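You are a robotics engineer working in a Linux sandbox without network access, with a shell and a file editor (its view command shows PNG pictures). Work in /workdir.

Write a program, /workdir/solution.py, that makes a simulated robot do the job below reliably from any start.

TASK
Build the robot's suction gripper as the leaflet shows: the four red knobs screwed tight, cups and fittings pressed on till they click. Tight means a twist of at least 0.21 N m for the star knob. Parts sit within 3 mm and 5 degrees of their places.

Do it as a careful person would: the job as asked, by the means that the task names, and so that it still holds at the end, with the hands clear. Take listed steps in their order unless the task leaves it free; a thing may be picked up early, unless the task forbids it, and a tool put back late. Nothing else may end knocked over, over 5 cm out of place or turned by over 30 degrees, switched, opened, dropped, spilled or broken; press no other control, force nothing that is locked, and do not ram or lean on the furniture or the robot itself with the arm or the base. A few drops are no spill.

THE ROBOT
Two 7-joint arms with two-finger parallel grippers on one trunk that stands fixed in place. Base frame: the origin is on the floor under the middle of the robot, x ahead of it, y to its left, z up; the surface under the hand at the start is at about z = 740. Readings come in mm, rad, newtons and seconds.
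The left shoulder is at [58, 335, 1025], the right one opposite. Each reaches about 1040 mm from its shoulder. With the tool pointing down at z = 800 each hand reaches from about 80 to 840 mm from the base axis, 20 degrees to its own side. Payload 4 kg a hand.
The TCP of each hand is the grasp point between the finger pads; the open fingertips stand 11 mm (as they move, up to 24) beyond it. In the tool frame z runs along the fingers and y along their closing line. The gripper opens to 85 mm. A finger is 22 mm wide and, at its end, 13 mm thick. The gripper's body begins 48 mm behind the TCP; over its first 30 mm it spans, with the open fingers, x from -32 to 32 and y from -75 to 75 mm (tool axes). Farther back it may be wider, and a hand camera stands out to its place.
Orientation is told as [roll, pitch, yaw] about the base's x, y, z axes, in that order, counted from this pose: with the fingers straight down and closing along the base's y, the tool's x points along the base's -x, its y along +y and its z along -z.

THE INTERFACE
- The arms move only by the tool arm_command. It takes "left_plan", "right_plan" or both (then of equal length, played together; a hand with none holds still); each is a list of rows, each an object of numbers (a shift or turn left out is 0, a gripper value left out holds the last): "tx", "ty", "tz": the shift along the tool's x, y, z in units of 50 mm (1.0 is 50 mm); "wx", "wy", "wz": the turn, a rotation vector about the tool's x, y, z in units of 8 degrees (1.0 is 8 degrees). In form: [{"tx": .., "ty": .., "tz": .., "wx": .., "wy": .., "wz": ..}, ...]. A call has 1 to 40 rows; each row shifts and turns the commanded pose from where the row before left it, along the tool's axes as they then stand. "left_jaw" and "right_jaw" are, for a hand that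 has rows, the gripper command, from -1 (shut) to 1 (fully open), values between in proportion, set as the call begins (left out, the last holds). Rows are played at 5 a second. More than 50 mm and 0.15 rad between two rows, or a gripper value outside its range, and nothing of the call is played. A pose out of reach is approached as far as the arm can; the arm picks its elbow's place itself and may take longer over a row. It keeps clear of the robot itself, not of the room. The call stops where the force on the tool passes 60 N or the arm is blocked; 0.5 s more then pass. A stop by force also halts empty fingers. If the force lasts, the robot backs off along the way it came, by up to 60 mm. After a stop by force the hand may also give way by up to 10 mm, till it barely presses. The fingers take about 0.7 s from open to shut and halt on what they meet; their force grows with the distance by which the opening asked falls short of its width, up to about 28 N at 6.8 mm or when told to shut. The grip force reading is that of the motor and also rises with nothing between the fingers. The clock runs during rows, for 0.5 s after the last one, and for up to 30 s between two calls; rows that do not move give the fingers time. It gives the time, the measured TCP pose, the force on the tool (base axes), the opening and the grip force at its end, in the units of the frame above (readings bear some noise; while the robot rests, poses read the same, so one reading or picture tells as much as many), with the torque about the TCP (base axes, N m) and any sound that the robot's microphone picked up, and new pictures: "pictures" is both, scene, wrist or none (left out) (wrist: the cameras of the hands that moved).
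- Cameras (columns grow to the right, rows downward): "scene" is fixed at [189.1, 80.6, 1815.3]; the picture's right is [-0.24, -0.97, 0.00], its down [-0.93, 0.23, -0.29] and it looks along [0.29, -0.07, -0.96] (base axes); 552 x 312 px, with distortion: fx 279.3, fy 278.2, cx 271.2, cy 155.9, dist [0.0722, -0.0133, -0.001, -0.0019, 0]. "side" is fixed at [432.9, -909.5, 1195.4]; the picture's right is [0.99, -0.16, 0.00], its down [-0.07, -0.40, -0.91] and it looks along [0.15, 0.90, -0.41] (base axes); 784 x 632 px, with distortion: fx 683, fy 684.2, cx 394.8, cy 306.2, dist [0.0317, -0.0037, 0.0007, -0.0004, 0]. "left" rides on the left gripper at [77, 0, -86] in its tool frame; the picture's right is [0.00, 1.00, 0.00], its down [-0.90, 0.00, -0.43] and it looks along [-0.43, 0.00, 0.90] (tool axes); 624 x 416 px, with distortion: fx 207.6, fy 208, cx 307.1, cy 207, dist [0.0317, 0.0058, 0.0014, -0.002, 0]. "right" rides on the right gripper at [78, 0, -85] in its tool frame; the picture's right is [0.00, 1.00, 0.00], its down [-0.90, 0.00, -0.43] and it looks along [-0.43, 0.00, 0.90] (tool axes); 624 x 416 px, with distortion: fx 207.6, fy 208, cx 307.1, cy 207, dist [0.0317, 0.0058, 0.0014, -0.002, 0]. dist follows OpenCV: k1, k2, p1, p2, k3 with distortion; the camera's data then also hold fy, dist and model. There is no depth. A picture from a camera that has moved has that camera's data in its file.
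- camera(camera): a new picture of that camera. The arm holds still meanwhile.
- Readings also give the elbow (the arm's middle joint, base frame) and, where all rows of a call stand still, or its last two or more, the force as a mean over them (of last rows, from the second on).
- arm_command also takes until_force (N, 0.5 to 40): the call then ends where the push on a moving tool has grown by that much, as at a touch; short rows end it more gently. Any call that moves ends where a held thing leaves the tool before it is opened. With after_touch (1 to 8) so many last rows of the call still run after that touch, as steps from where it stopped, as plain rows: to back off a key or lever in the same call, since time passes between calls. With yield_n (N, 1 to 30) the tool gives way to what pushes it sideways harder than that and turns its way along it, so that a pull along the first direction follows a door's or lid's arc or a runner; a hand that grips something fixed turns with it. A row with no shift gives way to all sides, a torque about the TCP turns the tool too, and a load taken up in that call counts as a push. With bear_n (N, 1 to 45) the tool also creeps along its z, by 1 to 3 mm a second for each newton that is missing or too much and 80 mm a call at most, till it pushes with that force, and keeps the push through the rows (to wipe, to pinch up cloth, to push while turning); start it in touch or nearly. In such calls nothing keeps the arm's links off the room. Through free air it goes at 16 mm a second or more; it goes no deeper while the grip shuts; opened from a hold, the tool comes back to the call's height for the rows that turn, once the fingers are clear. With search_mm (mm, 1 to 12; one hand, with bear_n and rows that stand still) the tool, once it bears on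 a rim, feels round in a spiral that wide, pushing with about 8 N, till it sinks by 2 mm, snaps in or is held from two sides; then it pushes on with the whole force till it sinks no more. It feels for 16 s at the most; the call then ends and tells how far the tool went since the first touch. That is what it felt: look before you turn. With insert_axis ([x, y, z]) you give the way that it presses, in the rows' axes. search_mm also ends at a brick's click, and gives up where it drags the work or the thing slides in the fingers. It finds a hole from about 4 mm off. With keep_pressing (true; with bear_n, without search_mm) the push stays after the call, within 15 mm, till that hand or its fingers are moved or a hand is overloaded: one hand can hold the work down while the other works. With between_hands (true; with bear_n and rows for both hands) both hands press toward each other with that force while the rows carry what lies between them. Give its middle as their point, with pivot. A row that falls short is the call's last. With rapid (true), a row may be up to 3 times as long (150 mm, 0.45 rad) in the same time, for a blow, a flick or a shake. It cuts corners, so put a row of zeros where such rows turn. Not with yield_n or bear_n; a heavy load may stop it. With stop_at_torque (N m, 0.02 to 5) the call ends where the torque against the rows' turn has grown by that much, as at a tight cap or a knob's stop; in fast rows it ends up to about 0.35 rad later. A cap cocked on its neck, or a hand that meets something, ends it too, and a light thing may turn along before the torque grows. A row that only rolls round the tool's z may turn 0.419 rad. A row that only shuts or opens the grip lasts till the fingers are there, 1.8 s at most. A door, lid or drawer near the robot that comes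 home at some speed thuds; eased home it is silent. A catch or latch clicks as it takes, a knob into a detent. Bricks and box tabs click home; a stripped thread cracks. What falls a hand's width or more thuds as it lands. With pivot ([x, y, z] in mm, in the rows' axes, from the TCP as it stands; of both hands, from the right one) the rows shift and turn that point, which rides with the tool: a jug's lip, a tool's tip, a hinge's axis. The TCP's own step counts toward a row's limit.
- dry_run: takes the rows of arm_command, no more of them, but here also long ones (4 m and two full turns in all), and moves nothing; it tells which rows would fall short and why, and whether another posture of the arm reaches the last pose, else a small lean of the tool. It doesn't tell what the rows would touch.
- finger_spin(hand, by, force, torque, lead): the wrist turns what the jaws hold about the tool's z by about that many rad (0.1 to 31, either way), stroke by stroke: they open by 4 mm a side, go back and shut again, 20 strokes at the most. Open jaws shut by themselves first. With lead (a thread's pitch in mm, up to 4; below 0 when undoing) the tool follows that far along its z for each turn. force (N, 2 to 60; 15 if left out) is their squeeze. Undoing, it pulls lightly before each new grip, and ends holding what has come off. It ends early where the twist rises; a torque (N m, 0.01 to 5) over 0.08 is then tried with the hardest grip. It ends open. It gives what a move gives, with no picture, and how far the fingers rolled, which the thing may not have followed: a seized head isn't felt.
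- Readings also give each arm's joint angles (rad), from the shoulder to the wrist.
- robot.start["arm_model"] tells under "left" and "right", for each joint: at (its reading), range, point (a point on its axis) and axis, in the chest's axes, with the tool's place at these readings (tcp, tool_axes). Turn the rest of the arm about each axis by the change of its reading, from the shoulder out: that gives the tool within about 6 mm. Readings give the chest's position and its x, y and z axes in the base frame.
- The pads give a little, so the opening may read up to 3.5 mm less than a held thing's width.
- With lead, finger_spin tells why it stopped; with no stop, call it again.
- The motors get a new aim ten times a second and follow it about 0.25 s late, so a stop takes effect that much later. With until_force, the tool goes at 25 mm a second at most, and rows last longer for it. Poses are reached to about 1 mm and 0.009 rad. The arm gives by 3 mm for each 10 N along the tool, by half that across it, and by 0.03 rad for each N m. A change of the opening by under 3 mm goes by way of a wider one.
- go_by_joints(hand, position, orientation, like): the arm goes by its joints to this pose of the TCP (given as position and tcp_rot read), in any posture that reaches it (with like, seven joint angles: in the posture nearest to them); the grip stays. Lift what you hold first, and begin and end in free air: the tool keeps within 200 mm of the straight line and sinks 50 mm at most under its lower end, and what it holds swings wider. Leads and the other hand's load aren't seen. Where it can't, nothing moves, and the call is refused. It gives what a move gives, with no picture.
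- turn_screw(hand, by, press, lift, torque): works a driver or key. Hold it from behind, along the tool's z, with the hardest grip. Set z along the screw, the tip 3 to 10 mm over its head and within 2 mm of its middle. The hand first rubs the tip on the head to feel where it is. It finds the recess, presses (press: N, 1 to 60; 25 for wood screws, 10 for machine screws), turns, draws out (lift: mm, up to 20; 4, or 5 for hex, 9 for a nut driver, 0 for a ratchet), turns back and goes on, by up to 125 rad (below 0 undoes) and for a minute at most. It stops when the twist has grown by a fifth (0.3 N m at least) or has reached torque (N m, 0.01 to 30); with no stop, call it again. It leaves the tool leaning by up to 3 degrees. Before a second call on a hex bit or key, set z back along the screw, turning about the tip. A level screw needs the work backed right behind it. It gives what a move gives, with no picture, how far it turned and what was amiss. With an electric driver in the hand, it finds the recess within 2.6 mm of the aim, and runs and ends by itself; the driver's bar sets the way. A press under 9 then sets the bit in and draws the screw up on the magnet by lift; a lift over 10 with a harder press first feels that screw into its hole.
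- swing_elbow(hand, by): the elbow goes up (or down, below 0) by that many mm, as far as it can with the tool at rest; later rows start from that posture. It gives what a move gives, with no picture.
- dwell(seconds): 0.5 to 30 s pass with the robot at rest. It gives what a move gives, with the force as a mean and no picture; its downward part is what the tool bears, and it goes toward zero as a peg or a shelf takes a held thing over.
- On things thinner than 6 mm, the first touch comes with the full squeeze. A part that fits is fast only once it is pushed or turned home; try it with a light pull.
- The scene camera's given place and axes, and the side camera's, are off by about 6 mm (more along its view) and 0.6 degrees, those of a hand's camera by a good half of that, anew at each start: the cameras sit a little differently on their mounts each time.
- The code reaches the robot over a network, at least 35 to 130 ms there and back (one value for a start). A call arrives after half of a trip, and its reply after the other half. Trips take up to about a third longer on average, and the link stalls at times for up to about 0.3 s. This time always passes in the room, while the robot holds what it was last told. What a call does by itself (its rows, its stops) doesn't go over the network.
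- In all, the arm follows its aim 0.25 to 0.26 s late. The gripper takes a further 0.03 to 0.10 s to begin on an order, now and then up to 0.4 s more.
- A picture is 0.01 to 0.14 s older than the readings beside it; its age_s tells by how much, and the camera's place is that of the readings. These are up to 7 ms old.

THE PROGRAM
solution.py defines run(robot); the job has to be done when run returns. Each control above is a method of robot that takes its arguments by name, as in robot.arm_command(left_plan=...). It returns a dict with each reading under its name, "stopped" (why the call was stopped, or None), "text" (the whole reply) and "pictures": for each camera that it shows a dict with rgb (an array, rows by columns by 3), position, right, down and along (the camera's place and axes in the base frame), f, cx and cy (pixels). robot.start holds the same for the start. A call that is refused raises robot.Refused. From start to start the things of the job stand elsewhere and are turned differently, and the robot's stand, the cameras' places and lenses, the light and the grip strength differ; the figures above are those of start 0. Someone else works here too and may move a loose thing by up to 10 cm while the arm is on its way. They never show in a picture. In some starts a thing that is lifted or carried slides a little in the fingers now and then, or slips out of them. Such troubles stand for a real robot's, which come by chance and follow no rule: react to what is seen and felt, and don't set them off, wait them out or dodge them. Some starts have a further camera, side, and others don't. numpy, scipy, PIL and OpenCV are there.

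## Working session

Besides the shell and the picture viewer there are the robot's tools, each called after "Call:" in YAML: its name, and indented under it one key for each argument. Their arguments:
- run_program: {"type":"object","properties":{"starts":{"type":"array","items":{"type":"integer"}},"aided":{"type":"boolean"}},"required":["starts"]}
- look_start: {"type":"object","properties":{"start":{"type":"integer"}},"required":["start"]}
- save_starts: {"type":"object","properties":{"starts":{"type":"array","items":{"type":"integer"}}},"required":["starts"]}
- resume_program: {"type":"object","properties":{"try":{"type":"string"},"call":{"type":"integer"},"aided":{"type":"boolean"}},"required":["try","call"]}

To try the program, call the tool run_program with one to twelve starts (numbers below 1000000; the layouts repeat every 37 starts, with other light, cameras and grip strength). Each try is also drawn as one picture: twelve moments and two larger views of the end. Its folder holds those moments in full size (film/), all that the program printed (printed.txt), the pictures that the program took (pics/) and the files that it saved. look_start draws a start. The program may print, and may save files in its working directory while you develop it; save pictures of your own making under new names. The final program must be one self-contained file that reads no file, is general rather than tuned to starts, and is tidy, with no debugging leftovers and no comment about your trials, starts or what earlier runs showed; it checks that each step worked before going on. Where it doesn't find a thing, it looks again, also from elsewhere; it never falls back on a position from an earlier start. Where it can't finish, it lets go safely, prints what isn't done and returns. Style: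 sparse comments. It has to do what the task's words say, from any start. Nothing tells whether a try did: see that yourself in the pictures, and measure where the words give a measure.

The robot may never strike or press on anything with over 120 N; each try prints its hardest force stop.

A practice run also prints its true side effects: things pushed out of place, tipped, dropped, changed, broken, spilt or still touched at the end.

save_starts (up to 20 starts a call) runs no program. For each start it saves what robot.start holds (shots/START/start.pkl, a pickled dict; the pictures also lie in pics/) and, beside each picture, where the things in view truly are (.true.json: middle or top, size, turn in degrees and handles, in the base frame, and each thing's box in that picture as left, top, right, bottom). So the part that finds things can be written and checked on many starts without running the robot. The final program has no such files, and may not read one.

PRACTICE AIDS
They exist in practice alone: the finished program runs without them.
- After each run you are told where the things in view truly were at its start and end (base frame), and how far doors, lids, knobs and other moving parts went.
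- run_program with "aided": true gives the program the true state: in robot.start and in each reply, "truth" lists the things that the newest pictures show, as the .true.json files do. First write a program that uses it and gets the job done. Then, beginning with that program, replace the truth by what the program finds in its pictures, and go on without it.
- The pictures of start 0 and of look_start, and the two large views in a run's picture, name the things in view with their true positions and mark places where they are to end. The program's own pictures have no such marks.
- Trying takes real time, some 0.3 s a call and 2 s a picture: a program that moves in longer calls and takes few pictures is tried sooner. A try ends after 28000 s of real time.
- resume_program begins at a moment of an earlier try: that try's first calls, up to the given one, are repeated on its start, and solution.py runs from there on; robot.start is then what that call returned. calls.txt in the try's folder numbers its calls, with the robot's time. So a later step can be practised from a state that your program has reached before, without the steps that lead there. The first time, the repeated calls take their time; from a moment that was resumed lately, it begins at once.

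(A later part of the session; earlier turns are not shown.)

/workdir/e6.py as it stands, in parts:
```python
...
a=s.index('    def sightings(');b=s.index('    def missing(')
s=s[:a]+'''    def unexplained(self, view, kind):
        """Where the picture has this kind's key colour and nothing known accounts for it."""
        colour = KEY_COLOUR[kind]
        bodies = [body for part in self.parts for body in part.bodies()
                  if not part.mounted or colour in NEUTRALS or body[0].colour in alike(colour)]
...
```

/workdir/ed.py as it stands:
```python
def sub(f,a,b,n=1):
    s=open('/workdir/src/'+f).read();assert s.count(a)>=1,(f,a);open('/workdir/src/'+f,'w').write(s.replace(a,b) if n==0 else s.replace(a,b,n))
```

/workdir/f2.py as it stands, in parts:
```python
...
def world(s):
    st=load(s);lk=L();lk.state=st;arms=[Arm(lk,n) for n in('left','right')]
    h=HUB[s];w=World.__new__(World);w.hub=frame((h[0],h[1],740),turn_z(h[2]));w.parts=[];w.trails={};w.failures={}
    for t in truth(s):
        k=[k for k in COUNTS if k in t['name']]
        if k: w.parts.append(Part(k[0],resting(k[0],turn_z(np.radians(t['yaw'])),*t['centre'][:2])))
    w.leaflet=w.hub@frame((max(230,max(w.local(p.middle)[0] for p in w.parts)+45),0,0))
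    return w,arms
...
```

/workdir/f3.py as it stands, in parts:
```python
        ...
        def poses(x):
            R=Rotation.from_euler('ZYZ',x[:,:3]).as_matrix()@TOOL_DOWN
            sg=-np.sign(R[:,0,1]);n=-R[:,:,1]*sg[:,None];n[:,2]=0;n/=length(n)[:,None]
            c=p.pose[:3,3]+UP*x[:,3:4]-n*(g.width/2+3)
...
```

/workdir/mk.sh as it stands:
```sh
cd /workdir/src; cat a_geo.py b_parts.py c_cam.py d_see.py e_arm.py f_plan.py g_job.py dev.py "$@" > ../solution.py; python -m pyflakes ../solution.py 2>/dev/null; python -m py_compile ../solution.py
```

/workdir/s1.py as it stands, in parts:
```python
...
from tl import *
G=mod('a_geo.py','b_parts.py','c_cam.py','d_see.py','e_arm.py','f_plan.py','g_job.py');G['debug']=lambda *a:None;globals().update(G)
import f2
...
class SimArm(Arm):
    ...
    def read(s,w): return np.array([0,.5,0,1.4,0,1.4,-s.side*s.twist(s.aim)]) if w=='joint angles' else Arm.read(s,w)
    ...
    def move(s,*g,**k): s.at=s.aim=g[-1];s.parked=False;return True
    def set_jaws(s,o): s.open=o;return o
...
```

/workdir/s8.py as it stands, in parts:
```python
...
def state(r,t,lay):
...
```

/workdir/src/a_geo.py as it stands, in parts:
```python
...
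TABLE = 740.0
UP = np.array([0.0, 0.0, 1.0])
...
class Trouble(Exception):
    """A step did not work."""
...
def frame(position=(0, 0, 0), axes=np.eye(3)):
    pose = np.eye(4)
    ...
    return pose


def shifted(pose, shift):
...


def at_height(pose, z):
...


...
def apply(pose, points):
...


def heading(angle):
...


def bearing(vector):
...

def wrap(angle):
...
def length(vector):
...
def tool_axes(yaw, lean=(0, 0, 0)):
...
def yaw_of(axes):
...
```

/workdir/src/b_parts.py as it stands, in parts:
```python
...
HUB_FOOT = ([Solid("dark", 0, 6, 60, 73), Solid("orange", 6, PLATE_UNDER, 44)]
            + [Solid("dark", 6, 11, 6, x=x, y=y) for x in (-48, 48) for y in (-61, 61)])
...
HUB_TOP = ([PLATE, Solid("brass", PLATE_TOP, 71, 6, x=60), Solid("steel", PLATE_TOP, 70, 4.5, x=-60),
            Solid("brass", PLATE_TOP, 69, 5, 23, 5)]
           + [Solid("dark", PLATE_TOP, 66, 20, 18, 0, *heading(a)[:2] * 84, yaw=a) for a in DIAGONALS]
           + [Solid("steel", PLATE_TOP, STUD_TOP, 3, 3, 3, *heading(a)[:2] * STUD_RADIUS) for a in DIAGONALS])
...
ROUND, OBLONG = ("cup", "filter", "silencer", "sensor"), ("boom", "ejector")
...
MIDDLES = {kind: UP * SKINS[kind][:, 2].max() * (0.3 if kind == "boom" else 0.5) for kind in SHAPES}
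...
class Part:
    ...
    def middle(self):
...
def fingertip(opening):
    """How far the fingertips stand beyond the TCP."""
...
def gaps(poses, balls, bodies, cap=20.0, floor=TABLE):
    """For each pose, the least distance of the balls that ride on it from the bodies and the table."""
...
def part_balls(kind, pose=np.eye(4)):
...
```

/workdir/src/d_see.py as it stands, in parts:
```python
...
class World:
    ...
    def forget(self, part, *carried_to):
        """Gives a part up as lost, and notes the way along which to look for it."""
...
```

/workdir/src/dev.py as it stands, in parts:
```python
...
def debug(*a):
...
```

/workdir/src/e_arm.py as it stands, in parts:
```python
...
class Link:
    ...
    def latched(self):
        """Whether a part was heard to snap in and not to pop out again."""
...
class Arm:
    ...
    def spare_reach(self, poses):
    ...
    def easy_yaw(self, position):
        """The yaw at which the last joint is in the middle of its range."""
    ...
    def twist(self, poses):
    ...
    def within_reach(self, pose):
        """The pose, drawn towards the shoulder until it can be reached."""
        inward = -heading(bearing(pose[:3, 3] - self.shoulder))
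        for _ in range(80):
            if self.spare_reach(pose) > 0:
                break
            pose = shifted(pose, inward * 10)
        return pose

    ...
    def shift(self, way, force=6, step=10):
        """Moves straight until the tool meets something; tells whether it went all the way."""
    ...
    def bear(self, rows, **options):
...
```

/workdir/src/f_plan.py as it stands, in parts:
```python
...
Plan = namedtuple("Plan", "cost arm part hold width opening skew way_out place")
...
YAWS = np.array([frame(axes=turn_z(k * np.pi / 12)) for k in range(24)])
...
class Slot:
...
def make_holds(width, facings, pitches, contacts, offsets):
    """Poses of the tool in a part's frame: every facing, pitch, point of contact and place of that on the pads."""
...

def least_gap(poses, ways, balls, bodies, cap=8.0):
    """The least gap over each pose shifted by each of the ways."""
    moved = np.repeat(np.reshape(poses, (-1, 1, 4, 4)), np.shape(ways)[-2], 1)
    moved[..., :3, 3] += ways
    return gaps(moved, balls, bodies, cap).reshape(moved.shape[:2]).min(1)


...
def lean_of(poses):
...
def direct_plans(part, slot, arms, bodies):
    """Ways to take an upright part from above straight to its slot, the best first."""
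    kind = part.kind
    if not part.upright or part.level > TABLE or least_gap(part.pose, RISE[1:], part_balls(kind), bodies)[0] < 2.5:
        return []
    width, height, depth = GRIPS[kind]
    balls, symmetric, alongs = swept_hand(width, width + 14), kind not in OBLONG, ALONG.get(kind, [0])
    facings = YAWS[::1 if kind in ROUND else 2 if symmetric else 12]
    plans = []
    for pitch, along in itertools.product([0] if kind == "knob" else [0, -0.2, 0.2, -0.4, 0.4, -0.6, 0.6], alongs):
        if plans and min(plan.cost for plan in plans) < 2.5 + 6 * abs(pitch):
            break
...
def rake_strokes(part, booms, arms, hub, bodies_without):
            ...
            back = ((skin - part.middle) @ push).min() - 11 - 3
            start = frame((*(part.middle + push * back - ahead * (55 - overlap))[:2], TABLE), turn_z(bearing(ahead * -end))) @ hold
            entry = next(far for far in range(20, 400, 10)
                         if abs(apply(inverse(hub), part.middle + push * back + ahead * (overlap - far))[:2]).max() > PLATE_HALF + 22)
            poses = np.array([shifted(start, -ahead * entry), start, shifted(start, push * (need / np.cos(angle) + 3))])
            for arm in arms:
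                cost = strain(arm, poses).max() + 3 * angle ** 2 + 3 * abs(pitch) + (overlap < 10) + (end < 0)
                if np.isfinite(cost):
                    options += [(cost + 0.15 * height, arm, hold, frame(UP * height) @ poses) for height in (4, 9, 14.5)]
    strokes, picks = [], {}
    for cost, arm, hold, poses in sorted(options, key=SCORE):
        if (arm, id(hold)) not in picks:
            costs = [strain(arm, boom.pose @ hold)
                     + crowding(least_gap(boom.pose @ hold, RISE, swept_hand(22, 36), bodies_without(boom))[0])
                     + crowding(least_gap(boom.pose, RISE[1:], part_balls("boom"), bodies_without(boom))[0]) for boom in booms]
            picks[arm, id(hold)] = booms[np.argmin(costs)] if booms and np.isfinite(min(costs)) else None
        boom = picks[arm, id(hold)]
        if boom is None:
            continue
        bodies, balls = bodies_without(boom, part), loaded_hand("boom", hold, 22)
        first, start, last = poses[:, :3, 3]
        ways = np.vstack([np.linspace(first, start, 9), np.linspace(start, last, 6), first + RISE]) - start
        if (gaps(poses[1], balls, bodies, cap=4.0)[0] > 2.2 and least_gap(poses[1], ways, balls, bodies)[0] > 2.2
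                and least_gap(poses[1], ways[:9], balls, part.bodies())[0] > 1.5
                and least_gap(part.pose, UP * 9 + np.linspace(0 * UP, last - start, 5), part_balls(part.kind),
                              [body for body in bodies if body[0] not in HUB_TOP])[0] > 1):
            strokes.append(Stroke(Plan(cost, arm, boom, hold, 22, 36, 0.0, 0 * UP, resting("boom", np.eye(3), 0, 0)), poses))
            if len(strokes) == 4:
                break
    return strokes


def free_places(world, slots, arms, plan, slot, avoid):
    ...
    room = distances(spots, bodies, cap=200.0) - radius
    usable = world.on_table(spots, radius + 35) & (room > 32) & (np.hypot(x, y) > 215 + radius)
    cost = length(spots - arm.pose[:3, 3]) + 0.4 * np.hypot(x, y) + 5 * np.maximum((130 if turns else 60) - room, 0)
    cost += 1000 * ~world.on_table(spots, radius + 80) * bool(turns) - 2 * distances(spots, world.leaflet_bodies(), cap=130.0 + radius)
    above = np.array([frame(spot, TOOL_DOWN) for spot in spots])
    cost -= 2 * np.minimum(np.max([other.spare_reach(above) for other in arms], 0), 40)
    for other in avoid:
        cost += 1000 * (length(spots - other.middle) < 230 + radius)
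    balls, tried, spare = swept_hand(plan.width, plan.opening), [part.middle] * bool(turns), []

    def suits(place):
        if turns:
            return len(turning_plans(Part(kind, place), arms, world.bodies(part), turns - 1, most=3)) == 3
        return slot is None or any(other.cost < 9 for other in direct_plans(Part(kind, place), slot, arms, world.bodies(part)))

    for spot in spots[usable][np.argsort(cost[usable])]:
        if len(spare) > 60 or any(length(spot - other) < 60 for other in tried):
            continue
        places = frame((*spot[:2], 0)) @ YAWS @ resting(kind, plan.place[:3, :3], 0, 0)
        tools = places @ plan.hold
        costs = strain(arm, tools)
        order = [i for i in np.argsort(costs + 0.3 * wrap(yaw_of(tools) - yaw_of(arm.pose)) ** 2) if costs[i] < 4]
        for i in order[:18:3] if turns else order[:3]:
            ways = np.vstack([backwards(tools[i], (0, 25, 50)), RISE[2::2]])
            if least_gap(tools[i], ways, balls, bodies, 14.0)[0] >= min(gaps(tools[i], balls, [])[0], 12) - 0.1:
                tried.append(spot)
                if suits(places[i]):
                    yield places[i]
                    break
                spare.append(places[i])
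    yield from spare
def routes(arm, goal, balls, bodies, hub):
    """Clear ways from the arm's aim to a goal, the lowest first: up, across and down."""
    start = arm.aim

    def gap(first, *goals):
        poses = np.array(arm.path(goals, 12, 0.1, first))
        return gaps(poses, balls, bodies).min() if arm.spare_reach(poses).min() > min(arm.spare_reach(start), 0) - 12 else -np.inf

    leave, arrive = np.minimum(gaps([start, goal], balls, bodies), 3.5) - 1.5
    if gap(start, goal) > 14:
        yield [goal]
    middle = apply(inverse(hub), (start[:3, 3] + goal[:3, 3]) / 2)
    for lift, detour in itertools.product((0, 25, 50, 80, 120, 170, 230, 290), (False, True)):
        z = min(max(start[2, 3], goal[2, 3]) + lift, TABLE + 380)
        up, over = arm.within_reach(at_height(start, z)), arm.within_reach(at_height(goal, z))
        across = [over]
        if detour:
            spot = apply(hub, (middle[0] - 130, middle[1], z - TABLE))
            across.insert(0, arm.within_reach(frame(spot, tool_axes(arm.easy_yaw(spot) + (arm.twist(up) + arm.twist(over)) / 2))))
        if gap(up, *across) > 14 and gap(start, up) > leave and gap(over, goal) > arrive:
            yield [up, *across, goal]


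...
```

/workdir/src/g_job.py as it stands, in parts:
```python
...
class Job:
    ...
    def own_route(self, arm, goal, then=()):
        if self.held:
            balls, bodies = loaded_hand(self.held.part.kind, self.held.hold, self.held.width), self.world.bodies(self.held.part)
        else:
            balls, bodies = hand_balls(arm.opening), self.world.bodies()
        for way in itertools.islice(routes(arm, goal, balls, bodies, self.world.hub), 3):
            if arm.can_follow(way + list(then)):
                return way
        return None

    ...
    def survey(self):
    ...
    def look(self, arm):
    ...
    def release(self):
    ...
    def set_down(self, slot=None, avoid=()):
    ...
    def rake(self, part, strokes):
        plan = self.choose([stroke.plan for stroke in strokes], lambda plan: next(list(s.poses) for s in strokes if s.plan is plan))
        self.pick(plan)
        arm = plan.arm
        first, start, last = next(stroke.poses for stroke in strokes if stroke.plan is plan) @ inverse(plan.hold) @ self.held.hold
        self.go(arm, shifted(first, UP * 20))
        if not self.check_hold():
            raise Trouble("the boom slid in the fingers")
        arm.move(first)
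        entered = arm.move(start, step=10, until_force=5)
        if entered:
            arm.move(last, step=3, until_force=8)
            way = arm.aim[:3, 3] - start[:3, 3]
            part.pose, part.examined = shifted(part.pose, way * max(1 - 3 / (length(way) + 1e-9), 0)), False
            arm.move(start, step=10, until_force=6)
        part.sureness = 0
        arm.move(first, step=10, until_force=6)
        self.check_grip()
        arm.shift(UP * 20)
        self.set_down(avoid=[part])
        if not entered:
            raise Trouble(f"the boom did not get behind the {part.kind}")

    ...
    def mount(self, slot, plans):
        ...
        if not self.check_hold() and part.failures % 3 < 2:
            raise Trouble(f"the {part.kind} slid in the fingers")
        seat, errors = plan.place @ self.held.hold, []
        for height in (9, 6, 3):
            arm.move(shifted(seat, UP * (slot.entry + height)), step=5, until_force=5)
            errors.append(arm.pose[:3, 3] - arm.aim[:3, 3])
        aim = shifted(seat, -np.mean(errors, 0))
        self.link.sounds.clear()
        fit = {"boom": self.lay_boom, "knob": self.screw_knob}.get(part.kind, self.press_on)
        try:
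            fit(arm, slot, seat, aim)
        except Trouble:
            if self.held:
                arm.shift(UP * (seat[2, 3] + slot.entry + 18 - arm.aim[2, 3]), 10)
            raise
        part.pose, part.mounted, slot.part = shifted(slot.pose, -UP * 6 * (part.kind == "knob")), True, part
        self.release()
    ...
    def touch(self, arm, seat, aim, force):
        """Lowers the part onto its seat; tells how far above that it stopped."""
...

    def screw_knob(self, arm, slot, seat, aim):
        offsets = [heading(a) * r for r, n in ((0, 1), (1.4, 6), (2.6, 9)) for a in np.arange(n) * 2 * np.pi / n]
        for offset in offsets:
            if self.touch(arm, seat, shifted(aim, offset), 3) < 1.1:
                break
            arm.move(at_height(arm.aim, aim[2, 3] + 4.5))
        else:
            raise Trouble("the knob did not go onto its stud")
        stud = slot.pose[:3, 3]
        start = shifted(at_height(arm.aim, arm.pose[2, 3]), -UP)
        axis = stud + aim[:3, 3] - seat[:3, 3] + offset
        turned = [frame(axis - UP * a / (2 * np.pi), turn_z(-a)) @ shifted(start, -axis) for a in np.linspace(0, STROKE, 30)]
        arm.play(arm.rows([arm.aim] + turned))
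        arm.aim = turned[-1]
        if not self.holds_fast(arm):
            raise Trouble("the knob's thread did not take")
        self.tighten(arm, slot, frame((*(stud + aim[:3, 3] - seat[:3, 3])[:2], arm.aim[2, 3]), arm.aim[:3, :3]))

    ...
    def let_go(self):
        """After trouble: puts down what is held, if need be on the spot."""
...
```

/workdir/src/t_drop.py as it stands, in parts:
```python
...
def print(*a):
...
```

```bash
cd /workdir; cat > e7.py <<'EOF'
from ed import sub
sub('e_arm.py','''        """The pose, drawn towards the shoulder until it can be reached."""
        inward = -heading(bearing(pose[:3, 3] - self.shoulder))
        for _ in range(80):
            if self.spare_reach(pose) > 0:
                break
            pose = shifted(pose, inward * 10)
''','''        """The pose, moved towards the shoulder or away from it until it can be reached."""
        out = apply(pose, -UP * self.wrist_length) - self.shoulder
        step = heading(bearing(out)) * (10 if length(out) < 500 else -10)
        for _ in range(80):
            if self.spare_reach(pose) > 0:
                break
            pose = shifted(pose, step)
''')
sub('f_plan.py','part_balls(kind), bodies)[0] < 2.5:','part_balls(kind), bodies)[0] < 4:')
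sub('f_plan.py','''    leave, arrive = np.minimum(gaps([start, goal], balls, bodies), 3.5) - 1.5
''','''    leave, arrive = np.minimum(gaps([start, goal], balls, bodies), 2.5) - 2
''')
sub('f_plan.py','''    for lift, detour in itertools.product((0, 25, 50, 80, 120, 170, 230, 290), (False, True)):
        z = min(max(start[2, 3], goal[2, 3]) + lift, TABLE + 380)
        up, over = arm.within_reach(at_height(start, z)), arm.within_reach(at_height(goal, z))
        across = [over]
        if detour:
            spot = apply(hub, (middle[0] - 130, middle[1], z - TABLE))
            across.insert(0, arm.within_reach(frame(spot, tool_axes(arm.easy_yaw(spot) + (arm.twist(up) + arm.twist(over)) / 2))))
        if gap(up, *across) > 14 and gap(start, up) > leave and gap(over, goal) > arrive:
            yield [up, *across, goal]
''','''    for lift in (0, 25, 50, 80, 120, 170, 230, 290):
        z = min(max(start[2, 3], goal[2, 3]) + lift, TABLE + 380)
        up, over = arm.within_reach(at_height(start, z)), arm.within_reach(at_height(goal, z))
        if gap(start, up) > leave and gap(over, goal) > arrive:
            spot = apply(hub, (middle[0] - 130, middle[1], z - TABLE))
            detour = frame(spot, tool_axes(arm.easy_yaw(spot) + (arm.twist(up) + arm.twist(over)) / 2))
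            straightened = [frame(pose[:3, 3], tool_axes(yaw_of(pose))) for pose in (up, over) if lean_of(pose) > 0.3]
            for between in ([], [detour], straightened)[:3 if straightened else 2]:
                across = [arm.within_reach(pose) for pose in between] + [over]
                if gap(up, *across) > 14:
                    yield [up, *across, goal]
''')
sub('g_job.py','self.world.hub), 3):','self.world.hub), 7):')
sub('f_plan.py','[part.middle] * bool(turns), []','[part.middle] * bool(turns or part.moves > 1), []')
sub('f_plan.py','if len(spare) > 60 or','if len(spare) > 100 or')
sub('f_plan.py','for i in order[:18:3] if turns else order[:3]:','for i in order[:21:3] if turns or kind in OBLONG else order[:3]:')
sub('f_plan.py','for height in (4, 9, 14.5)]','for height in (4, 9, 13.7)]')
sub('f_plan.py','''        if (gaps(poses[1], balls, bodies, cap=4.0)[0] > 2.2 and least_gap(poses[1], ways, balls, bodies)[0] > 2.2
''','''        others = [body for body in bodies if body[0] not in HUB_TOP + HUB_FOOT]
        if (gaps(poses[1], balls, bodies, cap=4.0)[0] > 2.2 and least_gap(poses[1], ways, balls, bodies)[0] > 2.2
                and least_gap(poses[1], ways, balls, others, floor=0)[0] > 6 - part.daring
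''')
sub('f_plan.py','''def least_gap(poses, ways, balls, bodies, cap=8.0):''','''def least_gap(poses, ways, balls, bodies, cap=8.0, floor=TABLE):''')
sub('f_plan.py','''    return gaps(moved, balls, bodies, cap).reshape''','''    return gaps(moved, balls, bodies, cap, floor).reshape''')
sub('g_job.py','''        self.set_down(avoid=[part])
''','''        self.set_down(next(slot for slot in self.slots if not slot.part), [part])
''')
sub('g_job.py','''{"boom": self.lay_boom, "knob": self.screw_knob}''','''{"boom": self.lay_boom, "knob": self.screw_knob, "silencer": self.push_on}''')
sub('g_job.py','''    def screw_knob(self, arm, slot, seat, aim):
        offsets = [heading(a) * r for r, n in ((0, 1), (1.4, 6), (2.6, 9)) for a in np.arange(n) * 2 * np.pi / n]
        for offset in offsets:
            if self.touch(arm, seat, shifted(aim, offset), 3) < 1.1:
                break
            arm.move(at_height(arm.aim, aim[2, 3] + 4.5))
        else:
            raise Trouble("the knob did not go onto its stud")
''','''    def feel_for_pin(self, arm, slot, seat, aim, height):
        """Tries spots round the aim until the part gets lower than this height over its seat; tells the offset."""
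        for offset in [heading(a) * r for r, n in ((0, 1), (1.4, 6), (2.6, 9)) for a in np.arange(n) * 2 * np.pi / n]:
            if self.touch(arm, seat, shifted(aim, offset), 3) < height:
                return offset
            arm.move(at_height(arm.aim, seat[2, 3] + slot.entry + 3))
        raise Trouble(f"the {slot.kind} did not go onto its pin")

    def push_on(self, arm, slot, seat, aim):
        """Lets go halfway down the pin and pushes with the fingertips: snapping on in the grip, it would pull the ejector off."""
        self.feel_for_pin(arm, slot, seat, shifted(aim, UP * 7.5), 7.5)
        held, self.held = self.held, None
        arm.set_jaws(held.opening)
        arm.shift(UP * 35, 8)
        axes = seat[:3, :3]
        tip = axes @ (np.clip(-100 * axes[2, 0], -10, 10), 0, fingertip(0))
        home = frame(apply(slot.pose, 2 * MIDDLES[slot.kind]) - tip, axes)
        arm.move(shifted(home, UP * 12), opening=0)
        arm.set_jaws(0)
        arm.move(shifted(home, -UP * 3), step=3, until_force=4)
        debug("push", arm.pose[:3, 3] - home[:3, 3], arm.read("contact_force"), self.link.sounds)
        for force in (8, 14, 22):
            if not self.link.latched() and arm.pose[2, 3] > home[2, 3] - 2:
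                arm.bear([{}] * 6, bear_n=force)
                debug("push", arm.pose[:3, 3] - home[:3, 3], arm.read("contact_force"), self.link.sounds)
        arm.shift(UP * 12)
        if not self.link.latched():
            self.world.forget(held.part, home[:3, 3])
            raise Trouble(f"the {slot.kind} did not click")
        self.held = held

    def screw_knob(self, arm, slot, seat, aim):
        offset = self.feel_for_pin(arm, slot, seat, aim, 1.1)
''')
EOF
python e7.py; cat > src/t_sil.py <<'EOF'
def _build(self):
    self.survey(); self.slots = self.slots[13:15]
    for slot in self.slots:
        for _ in range(12):
            if slot.part: break
            try: self.step(slot)
            except Trouble as t: print(t); self.let_go()
    slot = self.slots[1]; part = slot.part; out = [' '.join(self.link.sounds)]
    arm = next(a for a in self.arms if not a.parked)
    def ej():
        self.look(arm); return [round(t['centre'][2]) for k in ('ejector', 'silencer') for t in self.link.state['truth'] if k in t['name']]
    for n in range(4):
        hold = make_holds(17, YAWS[:1], [0], [(0, 0, 27)], [(0, 12)])[0]
        hold = min(YAWS @ hold, key=lambda h: abs(wrap(yaw_of(slot.pose @ h) - yaw_of(arm.aim))))
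        seat = slot.pose @ hold
        arm.move(shifted(seat, UP * 50), opening=31); arm.move(seat, step=10); arm.set_jaws(0); self.link.sounds.clear()
        self.held = Plan(0, arm, part, hold, 17, 31, 0, 0 * UP, slot.pose)
        F = []
        for k in range(8):
            arm.move(shifted(arm.aim, UP * 1.5)); F.append(round(arm.read('contact_force')[2]))
            if self.link.sounds: break
        arm.move(shifted(seat, UP * 16), step=5); z = ej()
        out.append(f"pull{min(F)} {' '.join(self.link.sounds)} {z}"); self.link.sounds.clear()
        if z[0] > 825:
            self.touch(arm, seat, seat, 5); out.append('down ' + ' '.join(self.link.sounds))
            for f in (12, 25):
                if not self.link.sounds: arm.bear([{}] * 6, bear_n=f); out.append(f'{f}N ' + ' '.join(self.link.sounds))
            self.release(); out.append(str(ej()))
        else:
            try: self.push_on(arm, slot, seat, seat)
            except Trouble as t: out.append(str(t)); break
            self.release(); out.append('push ' + ' '.join(self.link.sounds))
    print(' | '.join(out).replace('heard: ', ''))
Job.build = _build
EOF
sh mk.sh t_sil.py; (timeout 500 python s1.py 2 4 11 16 17 > o1.txt 2>&1 &); (timeout 500 python s1.py 21 22 25 35 > o2.txt 2>&1 &)
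```

```text
(no output)
```

Call:
run_program:
  starts: [149,153,156,160,161,162]
  aided: true

```text
start 149: the program ran to its end; ended at 269 s after 166 calls; force stops 0; side effects: none; picture: runs/026_start149/film.png
truly, at the start (base frame, mm): gripper boom middle [265.0, 697.0, 755.0], turned -101.0 degrees; gripper boom middle [399.0, 555.0, 755.0], turned 48.0 degrees; gripper boom middle [583.0, 592.0, 755.0], turned 169.0 degrees; gripper boom middle [473.0, 879.0, 755.0], turned 16.0 degrees; star knob middle [484.0, 707.0, 750.0], turned 33.0 degrees; bellows cup middle [277.0, 506.0, 755.0], turned -96.0 degrees; star knob middle [227.0, 575.0, 750.0], turned 147.0 degrees; bellows cup middle [428.0, 153.0, 755.0], turned -157.0 degrees; star knob middle [280.0, 422.0, 750.0], turned -50.0 degrees; bellows cup middle [368.0, 74.0, 755.0], turned 97.0 degrees; star knob middle [530.0, 537.0, 750.0], turned 157.0 degrees; bellows cup middle [594.0, 395.0, 755.0], turned 101.0 degrees; vacuum filter middle [314.0, -77.0, 761.0], turned -4.0 degrees; vacuum ejector middle [689.0, 121.0, 760.0], turned 179.0 degrees; exhaust silencer middle [497.0, 289.0, 759.0], turned -91.0 degrees; panel sensor middle [407.0, 291.0, 763.0], turned -10.0 degrees
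truly, at the end (base frame, mm): gripper boom middle [265.0, 697.0, 755.0], turned -101.0 degrees; gripper boom middle [399.0, 555.0, 755.0], turned 48.0 degrees; gripper boom middle [583.0, 592.0, 755.0], turned 169.0 degrees; gripper boom middle [473.0, 879.0, 755.0], turned 16.0 degrees; star knob middle [484.0, 707.0, 750.0], turned 33.0 degrees; bellows cup middle [277.0, 506.0, 755.0], turned -96.0 degrees; star knob middle [227.0, 575.0, 750.0], turned 147.0 degrees; bellows cup middle [428.0, 153.0, 755.0], turned -157.0 degrees; star knob middle [280.0, 422.0, 750.0], turned -50.0 degrees; bellows cup middle [368.0, 74.0, 755.0], turned 97.0 degrees; star knob middle [530.0, 537.0, 750.0], turned 157.0 degrees; bellows cup middle [594.0, 395.0, 755.0], turned 101.0 degrees; vacuum filter middle [314.0, -77.0, 761.0], turned -4.0 degrees; vacuum ejector middle [410.0, 400.0, 822.0], turned -90.0 degrees; exhaust silencer middle [410.0, 382.0, 852.0], turned -13.0 degrees; panel sensor middle [407.0, 291.0, 763.0], turned -10.0 degrees
snap | pull-2  [836, 867] | down  | 12N  | 25N  | [822, 852] | pull-2  [835, 866] | down  | 12N  | 25N  | [822, 852] | pull-1  [837, 867] | down  | 12N  | 25N  | [822, 852] | pull-2  [838, 868] | down  | 12N  | 25N  | [822, 852]
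The gripper is built.
real 339 sim 269 cpu 37

start 153: the program ran to its end; ended at 366 s after 193 calls; force stops 0; side effects: none; picture: runs/026_start153/film.png
truly, at the start (base frame, mm): gripper boom middle [274.0, 313.0, 755.0], turned 87.0 degrees; gripper boom middle [390.0, 331.0, 755.0], turned -36.0 degrees; gripper boom middle [416.0, 191.0, 755.0], turned 47.0 degrees; gripper boom middle [647.0, 257.0, 755.0], turned 50.0 degrees; star knob middle [264.0, 46.0, 750.0], turned 4.0 degrees; bellows cup middle [521.0, -170.0, 755.0], turned -134.0 degrees; star knob middle [301.0, 134.0, 750.0], turned -37.0 degrees; bellows cup middle [269.0, -236.0, 755.0], turned -26.0 degrees; star knob middle [310.0, -67.0, 750.0], turned -10.0 degrees; bellows cup middle [533.0, 9.0, 755.0], turned 133.0 degrees; star knob middle [533.0, 75.0, 750.0], turned -171.0 degrees; bellows cup middle [486.0, -79.0, 755.0], turned 177.0 degrees; vacuum filter middle [372.0, -349.0, 761.0], turned -46.0 degrees; vacuum ejector middle [362.0, -148.0, 760.0], turned 169.0 degrees; exhaust silencer middle [247.0, -83.0, 759.0], turned -128.0 degrees; panel sensor middle [554.0, -393.0, 763.0], turned 23.0 degrees
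truly, at the end (base frame, mm): gripper boom middle [274.0, 313.0, 755.0], turned 87.0 degrees; gripper boom middle [390.0, 331.0, 755.0], turned -36.0 degrees; gripper boom middle [416.0, 191.0, 755.0], turned 47.0 degrees; gripper boom middle [647.0, 257.0, 755.0], turned 50.0 degrees; star knob middle [264.0, 46.0, 750.0], turned 4.0 degrees; bellows cup middle [521.0, -170.0, 755.0], turned -134.0 degrees; star knob middle [301.0, 134.0, 750.0], turned -37.0 degrees; bellows cup middle [269.0, -236.0, 755.0], turned -26.0 degrees; star knob middle [310.0, -67.0, 750.0], turned -10.0 degrees; bellows cup middle [533.0, 9.0, 755.0], turned 133.0 degrees; star knob middle [533.0, 75.0, 750.0], turned -171.0 degrees; bellows cup middle [486.0, -79.0, 755.0], turned 177.0 degrees; vacuum filter middle [372.0, -349.0, 761.0], turned -46.0 degrees; vacuum ejector middle [444.0, -4.0, 812.0], turned -95.0 degrees; exhaust silencer middle [473.0, -25.0, 812.0], turned -95.0 degrees; panel sensor middle [554.0, -393.0, 763.0], turned 23.0 degrees
the ejector was not gripped
the ejector was not gripped
snap | pull-2  [838, 869] | down  | 12N  | 25N  | [822, 852] | pull-1  [838, 868] | down  | 12N  | 25N  | [812, 812] | pull-1  [812, 812] | the silencer slipped out of the fingers
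The gripper is built.
real 435 sim 366 cpu 66

start 156: the program ran to its end; ended at 303 s after 176 calls; force stops 0; side effects: none; picture: runs/026_start156/film.png
truly, at the start (base frame, mm): gripper boom middle [494.0, 301.0, 755.0], turned 48.0 degrees; gripper boom middle [634.0, 319.0, 755.0], turned 3.0 degrees; gripper boom middle [732.0, 230.0, 755.0], turned -123.0 degrees; gripper boom middle [705.0, 427.0, 755.0], turned -51.0 degrees; star knob middle [474.0, -5.0, 750.0], turned 26.0 degrees; bellows cup middle [442.0, -201.0, 755.0], turned -158.0 degrees; star knob middle [602.0, 206.0, 750.0], turned 176.0 degrees; bellows cup middle [683.0, -470.0, 755.0], turned -145.0 degrees; star knob middle [396.0, 188.0, 750.0], turned -81.0 degrees; bellows cup middle [592.0, -221.0, 755.0], turned 23.0 degrees; star knob middle [558.0, 136.0, 750.0], turned 49.0 degrees; bellows cup middle [435.0, -115.0, 755.0], turned 172.0 degrees; vacuum filter middle [680.0, -373.0, 761.0], turned 30.0 degrees; vacuum ejector middle [409.0, -337.0, 760.0], turned -163.0 degrees; exhaust silencer middle [626.0, -126.0, 759.0], turned 135.0 degrees; panel sensor middle [536.0, -354.0, 763.0], turned -83.0 degrees
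truly, at the end (base frame, mm): gripper boom middle [494.0, 301.0, 755.0], turned 48.0 degrees; gripper boom middle [634.0, 319.0, 755.0], turned 3.0 degrees; gripper boom middle [732.0, 230.0, 755.0], turned -123.0 degrees; gripper boom middle [705.0, 427.0, 755.0], turned -51.0 degrees; star knob middle [474.0, -5.0, 750.0], turned 26.0 degrees; bellows cup middle [442.0, -201.0, 755.0], turned -158.0 degrees; star knob middle [602.0, 206.0, 750.0], turned 176.0 degrees; bellows cup middle [683.0, -470.0, 755.0], turned -145.0 degrees; star knob middle [396.0, 188.0, 750.0], turned -81.0 degrees; bellows cup middle [592.0, -221.0, 755.0], turned 23.0 degrees; star knob middle [558.0, 136.0, 750.0], turned 49.0 degrees; bellows cup middle [435.0, -115.0, 755.0], turned 172.0 degrees; vacuum filter middle [680.0, -373.0, 761.0], turned 30.0 degrees; vacuum ejector middle [560.0, 0.0, 820.0], turned -89.0 degrees; exhaust silencer middle [560.0, -18.0, 851.0], turned 92.0 degrees; panel sensor middle [536.0, -354.0, 763.0], turned -83.0 degrees
snap | pull-7 pop [837, 868] | down  | 12N  | 25N  | [820, 851] | pull-2  [837, 868] | down  | 12N  | 25N  | [820, 851] | pull-2  [835, 866] | down  | 12N  | 25N  | [820, 851] | pull-2  [836, 867] | down  | 12N  | 25N  | [820, 851]
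The gripper is built.
real 387 sim 303 cpu 42

start 160: the program ran to its end; ended at 305 s after 173 calls; force stops 0; side effects: none; picture: runs/026_start160/film.png
truly, at the start (base frame, mm): gripper boom middle [630.0, 108.0, 755.0], turned -51.0 degrees; gripper boom middle [515.0, 68.0, 755.0], turned -36.0 degrees; gripper boom middle [512.0, 294.0, 755.0], turned -132.0 degrees; gripper boom middle [676.0, 242.0, 755.0], turned -53.0 degrees; star knob middle [424.0, 286.0, 750.0], turned -155.0 degrees; bellows cup middle [637.0, -253.0, 755.0], turned -24.0 degrees; star knob middle [534.0, 181.0, 750.0], turned 78.0 degrees; bellows cup middle [747.0, -135.0, 755.0], turned -37.0 degrees; star knob middle [761.0, 230.0, 750.0], turned 68.0 degrees; bellows cup middle [435.0, -52.0, 755.0], turned 130.0 degrees; star knob middle [399.0, 131.0, 750.0], turned -13.0 degrees; bellows cup middle [751.0, 28.0, 755.0], turned 46.0 degrees; vacuum filter middle [620.0, -194.0, 761.0], turned -99.0 degrees; vacuum ejector middle [465.0, -265.0, 760.0], turned -163.0 degrees; exhaust silencer middle [747.0, -312.0, 759.0], turned -48.0 degrees; panel sensor middle [419.0, -423.0, 763.0], turned 79.0 degrees
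truly, at the end (base frame, mm): gripper boom middle [630.0, 108.0, 755.0], turned -51.0 degrees; gripper boom middle [515.0, 68.0, 755.0], turned -36.0 degrees; gripper boom middle [512.0, 294.0, 755.0], turned -132.0 degrees; gripper boom middle [676.0, 242.0, 755.0], turned -53.0 degrees; star knob middle [424.0, 286.0, 750.0], turned -155.0 degrees; bellows cup middle [637.0, -253.0, 755.0], turned -24.0 degrees; star knob middle [534.0, 181.0, 750.0], turned 78.0 degrees; bellows cup middle [747.0, -135.0, 755.0], turned -37.0 degrees; star knob middle [761.0, 230.0, 750.0], turned 68.0 degrees; bellows cup middle [435.0, -52.0, 755.0], turned 130.0 degrees; star knob middle [399.0, 131.0, 750.0], turned -13.0 degrees; bellows cup middle [751.0, 28.0, 755.0], turned 46.0 degrees; vacuum filter middle [620.0, -194.0, 761.0], turned -99.0 degrees; vacuum ejector middle [560.0, -50.0, 820.0], turned -90.0 degrees; exhaust silencer middle [560.0, -68.0, 851.0], turned -27.0 degrees; panel sensor middle [419.0, -423.0, 763.0], turned 79.0 degrees
the ejector is not as it was
snap | pull-2 pop [836, 867] | down  | 12N  | 25N  | [820, 851] | pull-2  [836, 867] | down  | 12N  | 25N  | [820, 851] | pull-1  [837, 868] | down  | 12N  | 25N  | [820, 851] | pull-2  [835, 865] | down  | 12N  | 25N  | [820, 851]
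The gripper is built.
real 385 sim 305 cpu 45

start 161: the program ran to its end; ended at 307 s after 183 calls; force stops 0; side effects: none; picture: runs/026_start161/film.png
truly, at the start (base frame, mm): gripper boom middle [710.0, 385.0, 755.0], turned 101.0 degrees; gripper boom middle [552.0, 118.0, 755.0], turned -165.0 degrees; gripper boom middle [867.0, 248.0, 755.0], turned 36.0 degrees; gripper boom middle [705.0, 157.0, 755.0], turned 129.0 degrees; star knob middle [552.0, 327.0, 750.0], turned -12.0 degrees; bellows cup middle [501.0, -43.0, 755.0], turned -134.0 degrees; star knob middle [461.0, 364.0, 750.0], turned 152.0 degrees; bellows cup middle [708.0, -106.0, 755.0], turned -49.0 degrees; star knob middle [430.0, 77.0, 750.0], turned 151.0 degrees; bellows cup middle [567.0, -225.0, 755.0], turned -137.0 degrees; star knob middle [551.0, 208.0, 750.0], turned 122.0 degrees; bellows cup middle [781.0, -38.0, 755.0], turned -4.0 degrees; vacuum filter middle [441.0, -394.0, 761.0], turned 138.0 degrees; vacuum ejector middle [770.0, -167.0, 760.0], turned -178.0 degrees; exhaust silencer middle [706.0, -287.0, 759.0], turned -1.0 degrees; panel sensor middle [527.0, -444.0, 763.0], turned 46.0 degrees
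truly, at the end (base frame, mm): gripper boom middle [710.0, 385.0, 755.0], turned 101.0 degrees; gripper boom middle [552.0, 118.0, 755.0], turned -165.0 degrees; gripper boom middle [867.0, 248.0, 755.0], turned 36.0 degrees; gripper boom middle [705.0, 157.0, 755.0], turned 129.0 degrees; star knob middle [552.0, 327.0, 750.0], turned -12.0 degrees; bellows cup middle [501.0, -43.0, 755.0], turned -134.0 degrees; star knob middle [461.0, 364.0, 750.0], turned 152.0 degrees; bellows cup middle [708.0, -106.0, 755.0], turned -49.0 degrees; star knob middle [430.0, 77.0, 750.0], turned 151.0 degrees; bellows cup middle [567.0, -225.0, 755.0], turned -137.0 degrees; star knob middle [551.0, 208.0, 750.0], turned 122.0 degrees; bellows cup middle [781.0, -38.0, 755.0], turned -4.0 degrees; vacuum filter middle [441.0, -394.0, 761.0], turned 138.0 degrees; vacuum ejector middle [610.0, 2.0, 829.0], turned -89.0 degrees; exhaust silencer middle [610.0, -16.0, 860.0], turned 36.0 degrees; panel sensor middle [527.0, -444.0, 763.0], turned 46.0 degrees
snap | pull-5 pop [821, 867] | push snap | pull-5 pop [836, 867] | down  | 12N  | 25N  | [820, 851] | pull-2  [837, 867] | down  | 12N  | 25N  | [820, 851] | pull-1  [836, 867] | down  | 12N  | 25N  | [829, 860]
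The gripper is built.
real 406 sim 307 cpu 44

start 162: the program ran to its end; ended at 310 s after 173 calls; force stops 0; side effects: none; picture: runs/026_start162/film.png
truly, at the start (base frame, mm): gripper boom middle [474.0, 255.0, 755.0], turned 83.0 degrees; gripper boom middle [379.0, 160.0, 755.0], turned 160.0 degrees; gripper boom middle [579.0, 361.0, 755.0], turned -85.0 degrees; gripper boom middle [571.0, 221.0, 755.0], turned -90.0 degrees; star knob middle [311.0, 36.0, 750.0], turned -177.0 degrees; bellows cup middle [403.0, 23.0, 755.0], turned 50.0 degrees; star knob middle [502.0, 123.0, 750.0], turned -84.0 degrees; bellows cup middle [467.0, -124.0, 755.0], turned -72.0 degrees; star knob middle [664.0, 156.0, 750.0], turned -125.0 degrees; bellows cup middle [707.0, 28.0, 755.0], turned 114.0 degrees; star knob middle [385.0, 345.0, 750.0], turned 174.0 degrees; bellows cup middle [618.0, 94.0, 755.0], turned 0.0 degrees; vacuum filter middle [395.0, -58.0, 761.0], turned -5.0 degrees; vacuum ejector middle [585.0, -330.0, 760.0], turned 16.0 degrees; exhaust silencer middle [404.0, 97.0, 759.0], turned 164.0 degrees; panel sensor middle [549.0, -174.0, 763.0], turned 25.0 degrees
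truly, at the end (base frame, mm): gripper boom middle [474.0, 255.0, 755.0], turned 83.0 degrees; gripper boom middle [379.0, 160.0, 755.0], turned 160.0 degrees; gripper boom middle [579.0, 361.0, 755.0], turned -85.0 degrees; gripper boom middle [571.0, 221.0, 755.0], turned -90.0 degrees; star knob middle [311.0, 36.0, 750.0], turned -177.0 degrees; bellows cup middle [403.0, 23.0, 755.0], turned 50.0 degrees; star knob middle [502.0, 123.0, 750.0], turned -84.0 degrees; bellows cup middle [467.0, -124.0, 755.0], turned -72.0 degrees; star knob middle [664.0, 156.0, 750.0], turned -125.0 degrees; bellows cup middle [707.0, 28.0, 755.0], turned 114.0 degrees; star knob middle [385.0, 345.0, 750.0], turned 174.0 degrees; bellows cup middle [618.0, 94.0, 755.0], turned 0.0 degrees; vacuum filter middle [395.0, -58.0, 761.0], turned -5.0 degrees; vacuum ejector middle [510.0, 0.0, 820.0], turned -90.0 degrees; exhaust silencer middle [510.0, -18.0, 851.0], turned -122.0 degrees; panel sensor middle [549.0, -174.0, 763.0], turned 25.0 degrees
the ejector is not as it was
snap | pull-4 pop [835, 866] | down  | 12N  | 25N  | [820, 851] | pull-1  [836, 867] | down  | 12N  | 25N  | [820, 851] | pull-2  [835, 866] | down  | 12N  | 25N  | [820, 851] | pull-2  [837, 867] | down  | 12N  | 25N  | [820, 851]
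The gripper is built.
real 387 sim 310 cpu 61
```

```bash
cd /workdir; cat o1.txt o2.txt | tail -60; wc -l src/*.py; ls runs | tail -30
```

```text
2 ok 16s eje:r kno:r kno:r kno:r/30 RAKE(knob 2.5) boo:r kno:r ................
4 ok 58s boo:r/20 sen:r boo:l kno:l/40 RAKE(knob 4.2) boo:r RAKE(knob 2.4) boo:l kno:r kno:l ................
11 ok 17s kno:l/40 RAKE(cup 3.3) boo:l ................
16 ok 83s kno:r/20 boo:l/20 kno:r fil:r/20 RAKE(cup 6.9) boo:r cup:r ................
17 ok 36s kno:l/20 kno:l/20 cup:r/60 RAKE(cup 3.9) boo:l cup:l ................
21 ok 78s kno:r/20 boo:r/30 kno:l RAKE(cup 5.5) boo:l eje:l cup:r cup:r/70 ................
22 ok 34s kno:l boo:l cup:r/60 RAKE(knob 4.2) boo:l kno:r ................
25 ok 26s kno:l/20 kno:l cup:r cup:r/40 RAKE(knob 1.6) boo:l kno:r ................
35 ok 34s cup:r boo:r fil:l/20 RAKE(silencer 2.9) boo:r ................
    86 src/a_geo.py
   175 src/b_parts.py
   159 src/c_cam.py
   428 src/d_see.py
    68 src/dev.py
   159 src/e_arm.py
   376 src/f_plan.py
   529 src/g_job.py
    39 src/t_drop.py
    34 src/t_sil.py
     5 src/t_stop.py
    28 src/t_survey.py
  2086 total
023_start113
023_start118
023_start132
023_start136
024_start101
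024_start107
024_start109
024_start112
024_start113
024_start118
024_start136
024_start140
025_start148
025_start149
025_start150
025_start151
025_start152
025_start153
025_start154
025_start155
025_start156
025_start157
025_start158
025_start159
026_start149
026_start153
026_start156
026_start160
026_start161
026_start162
```

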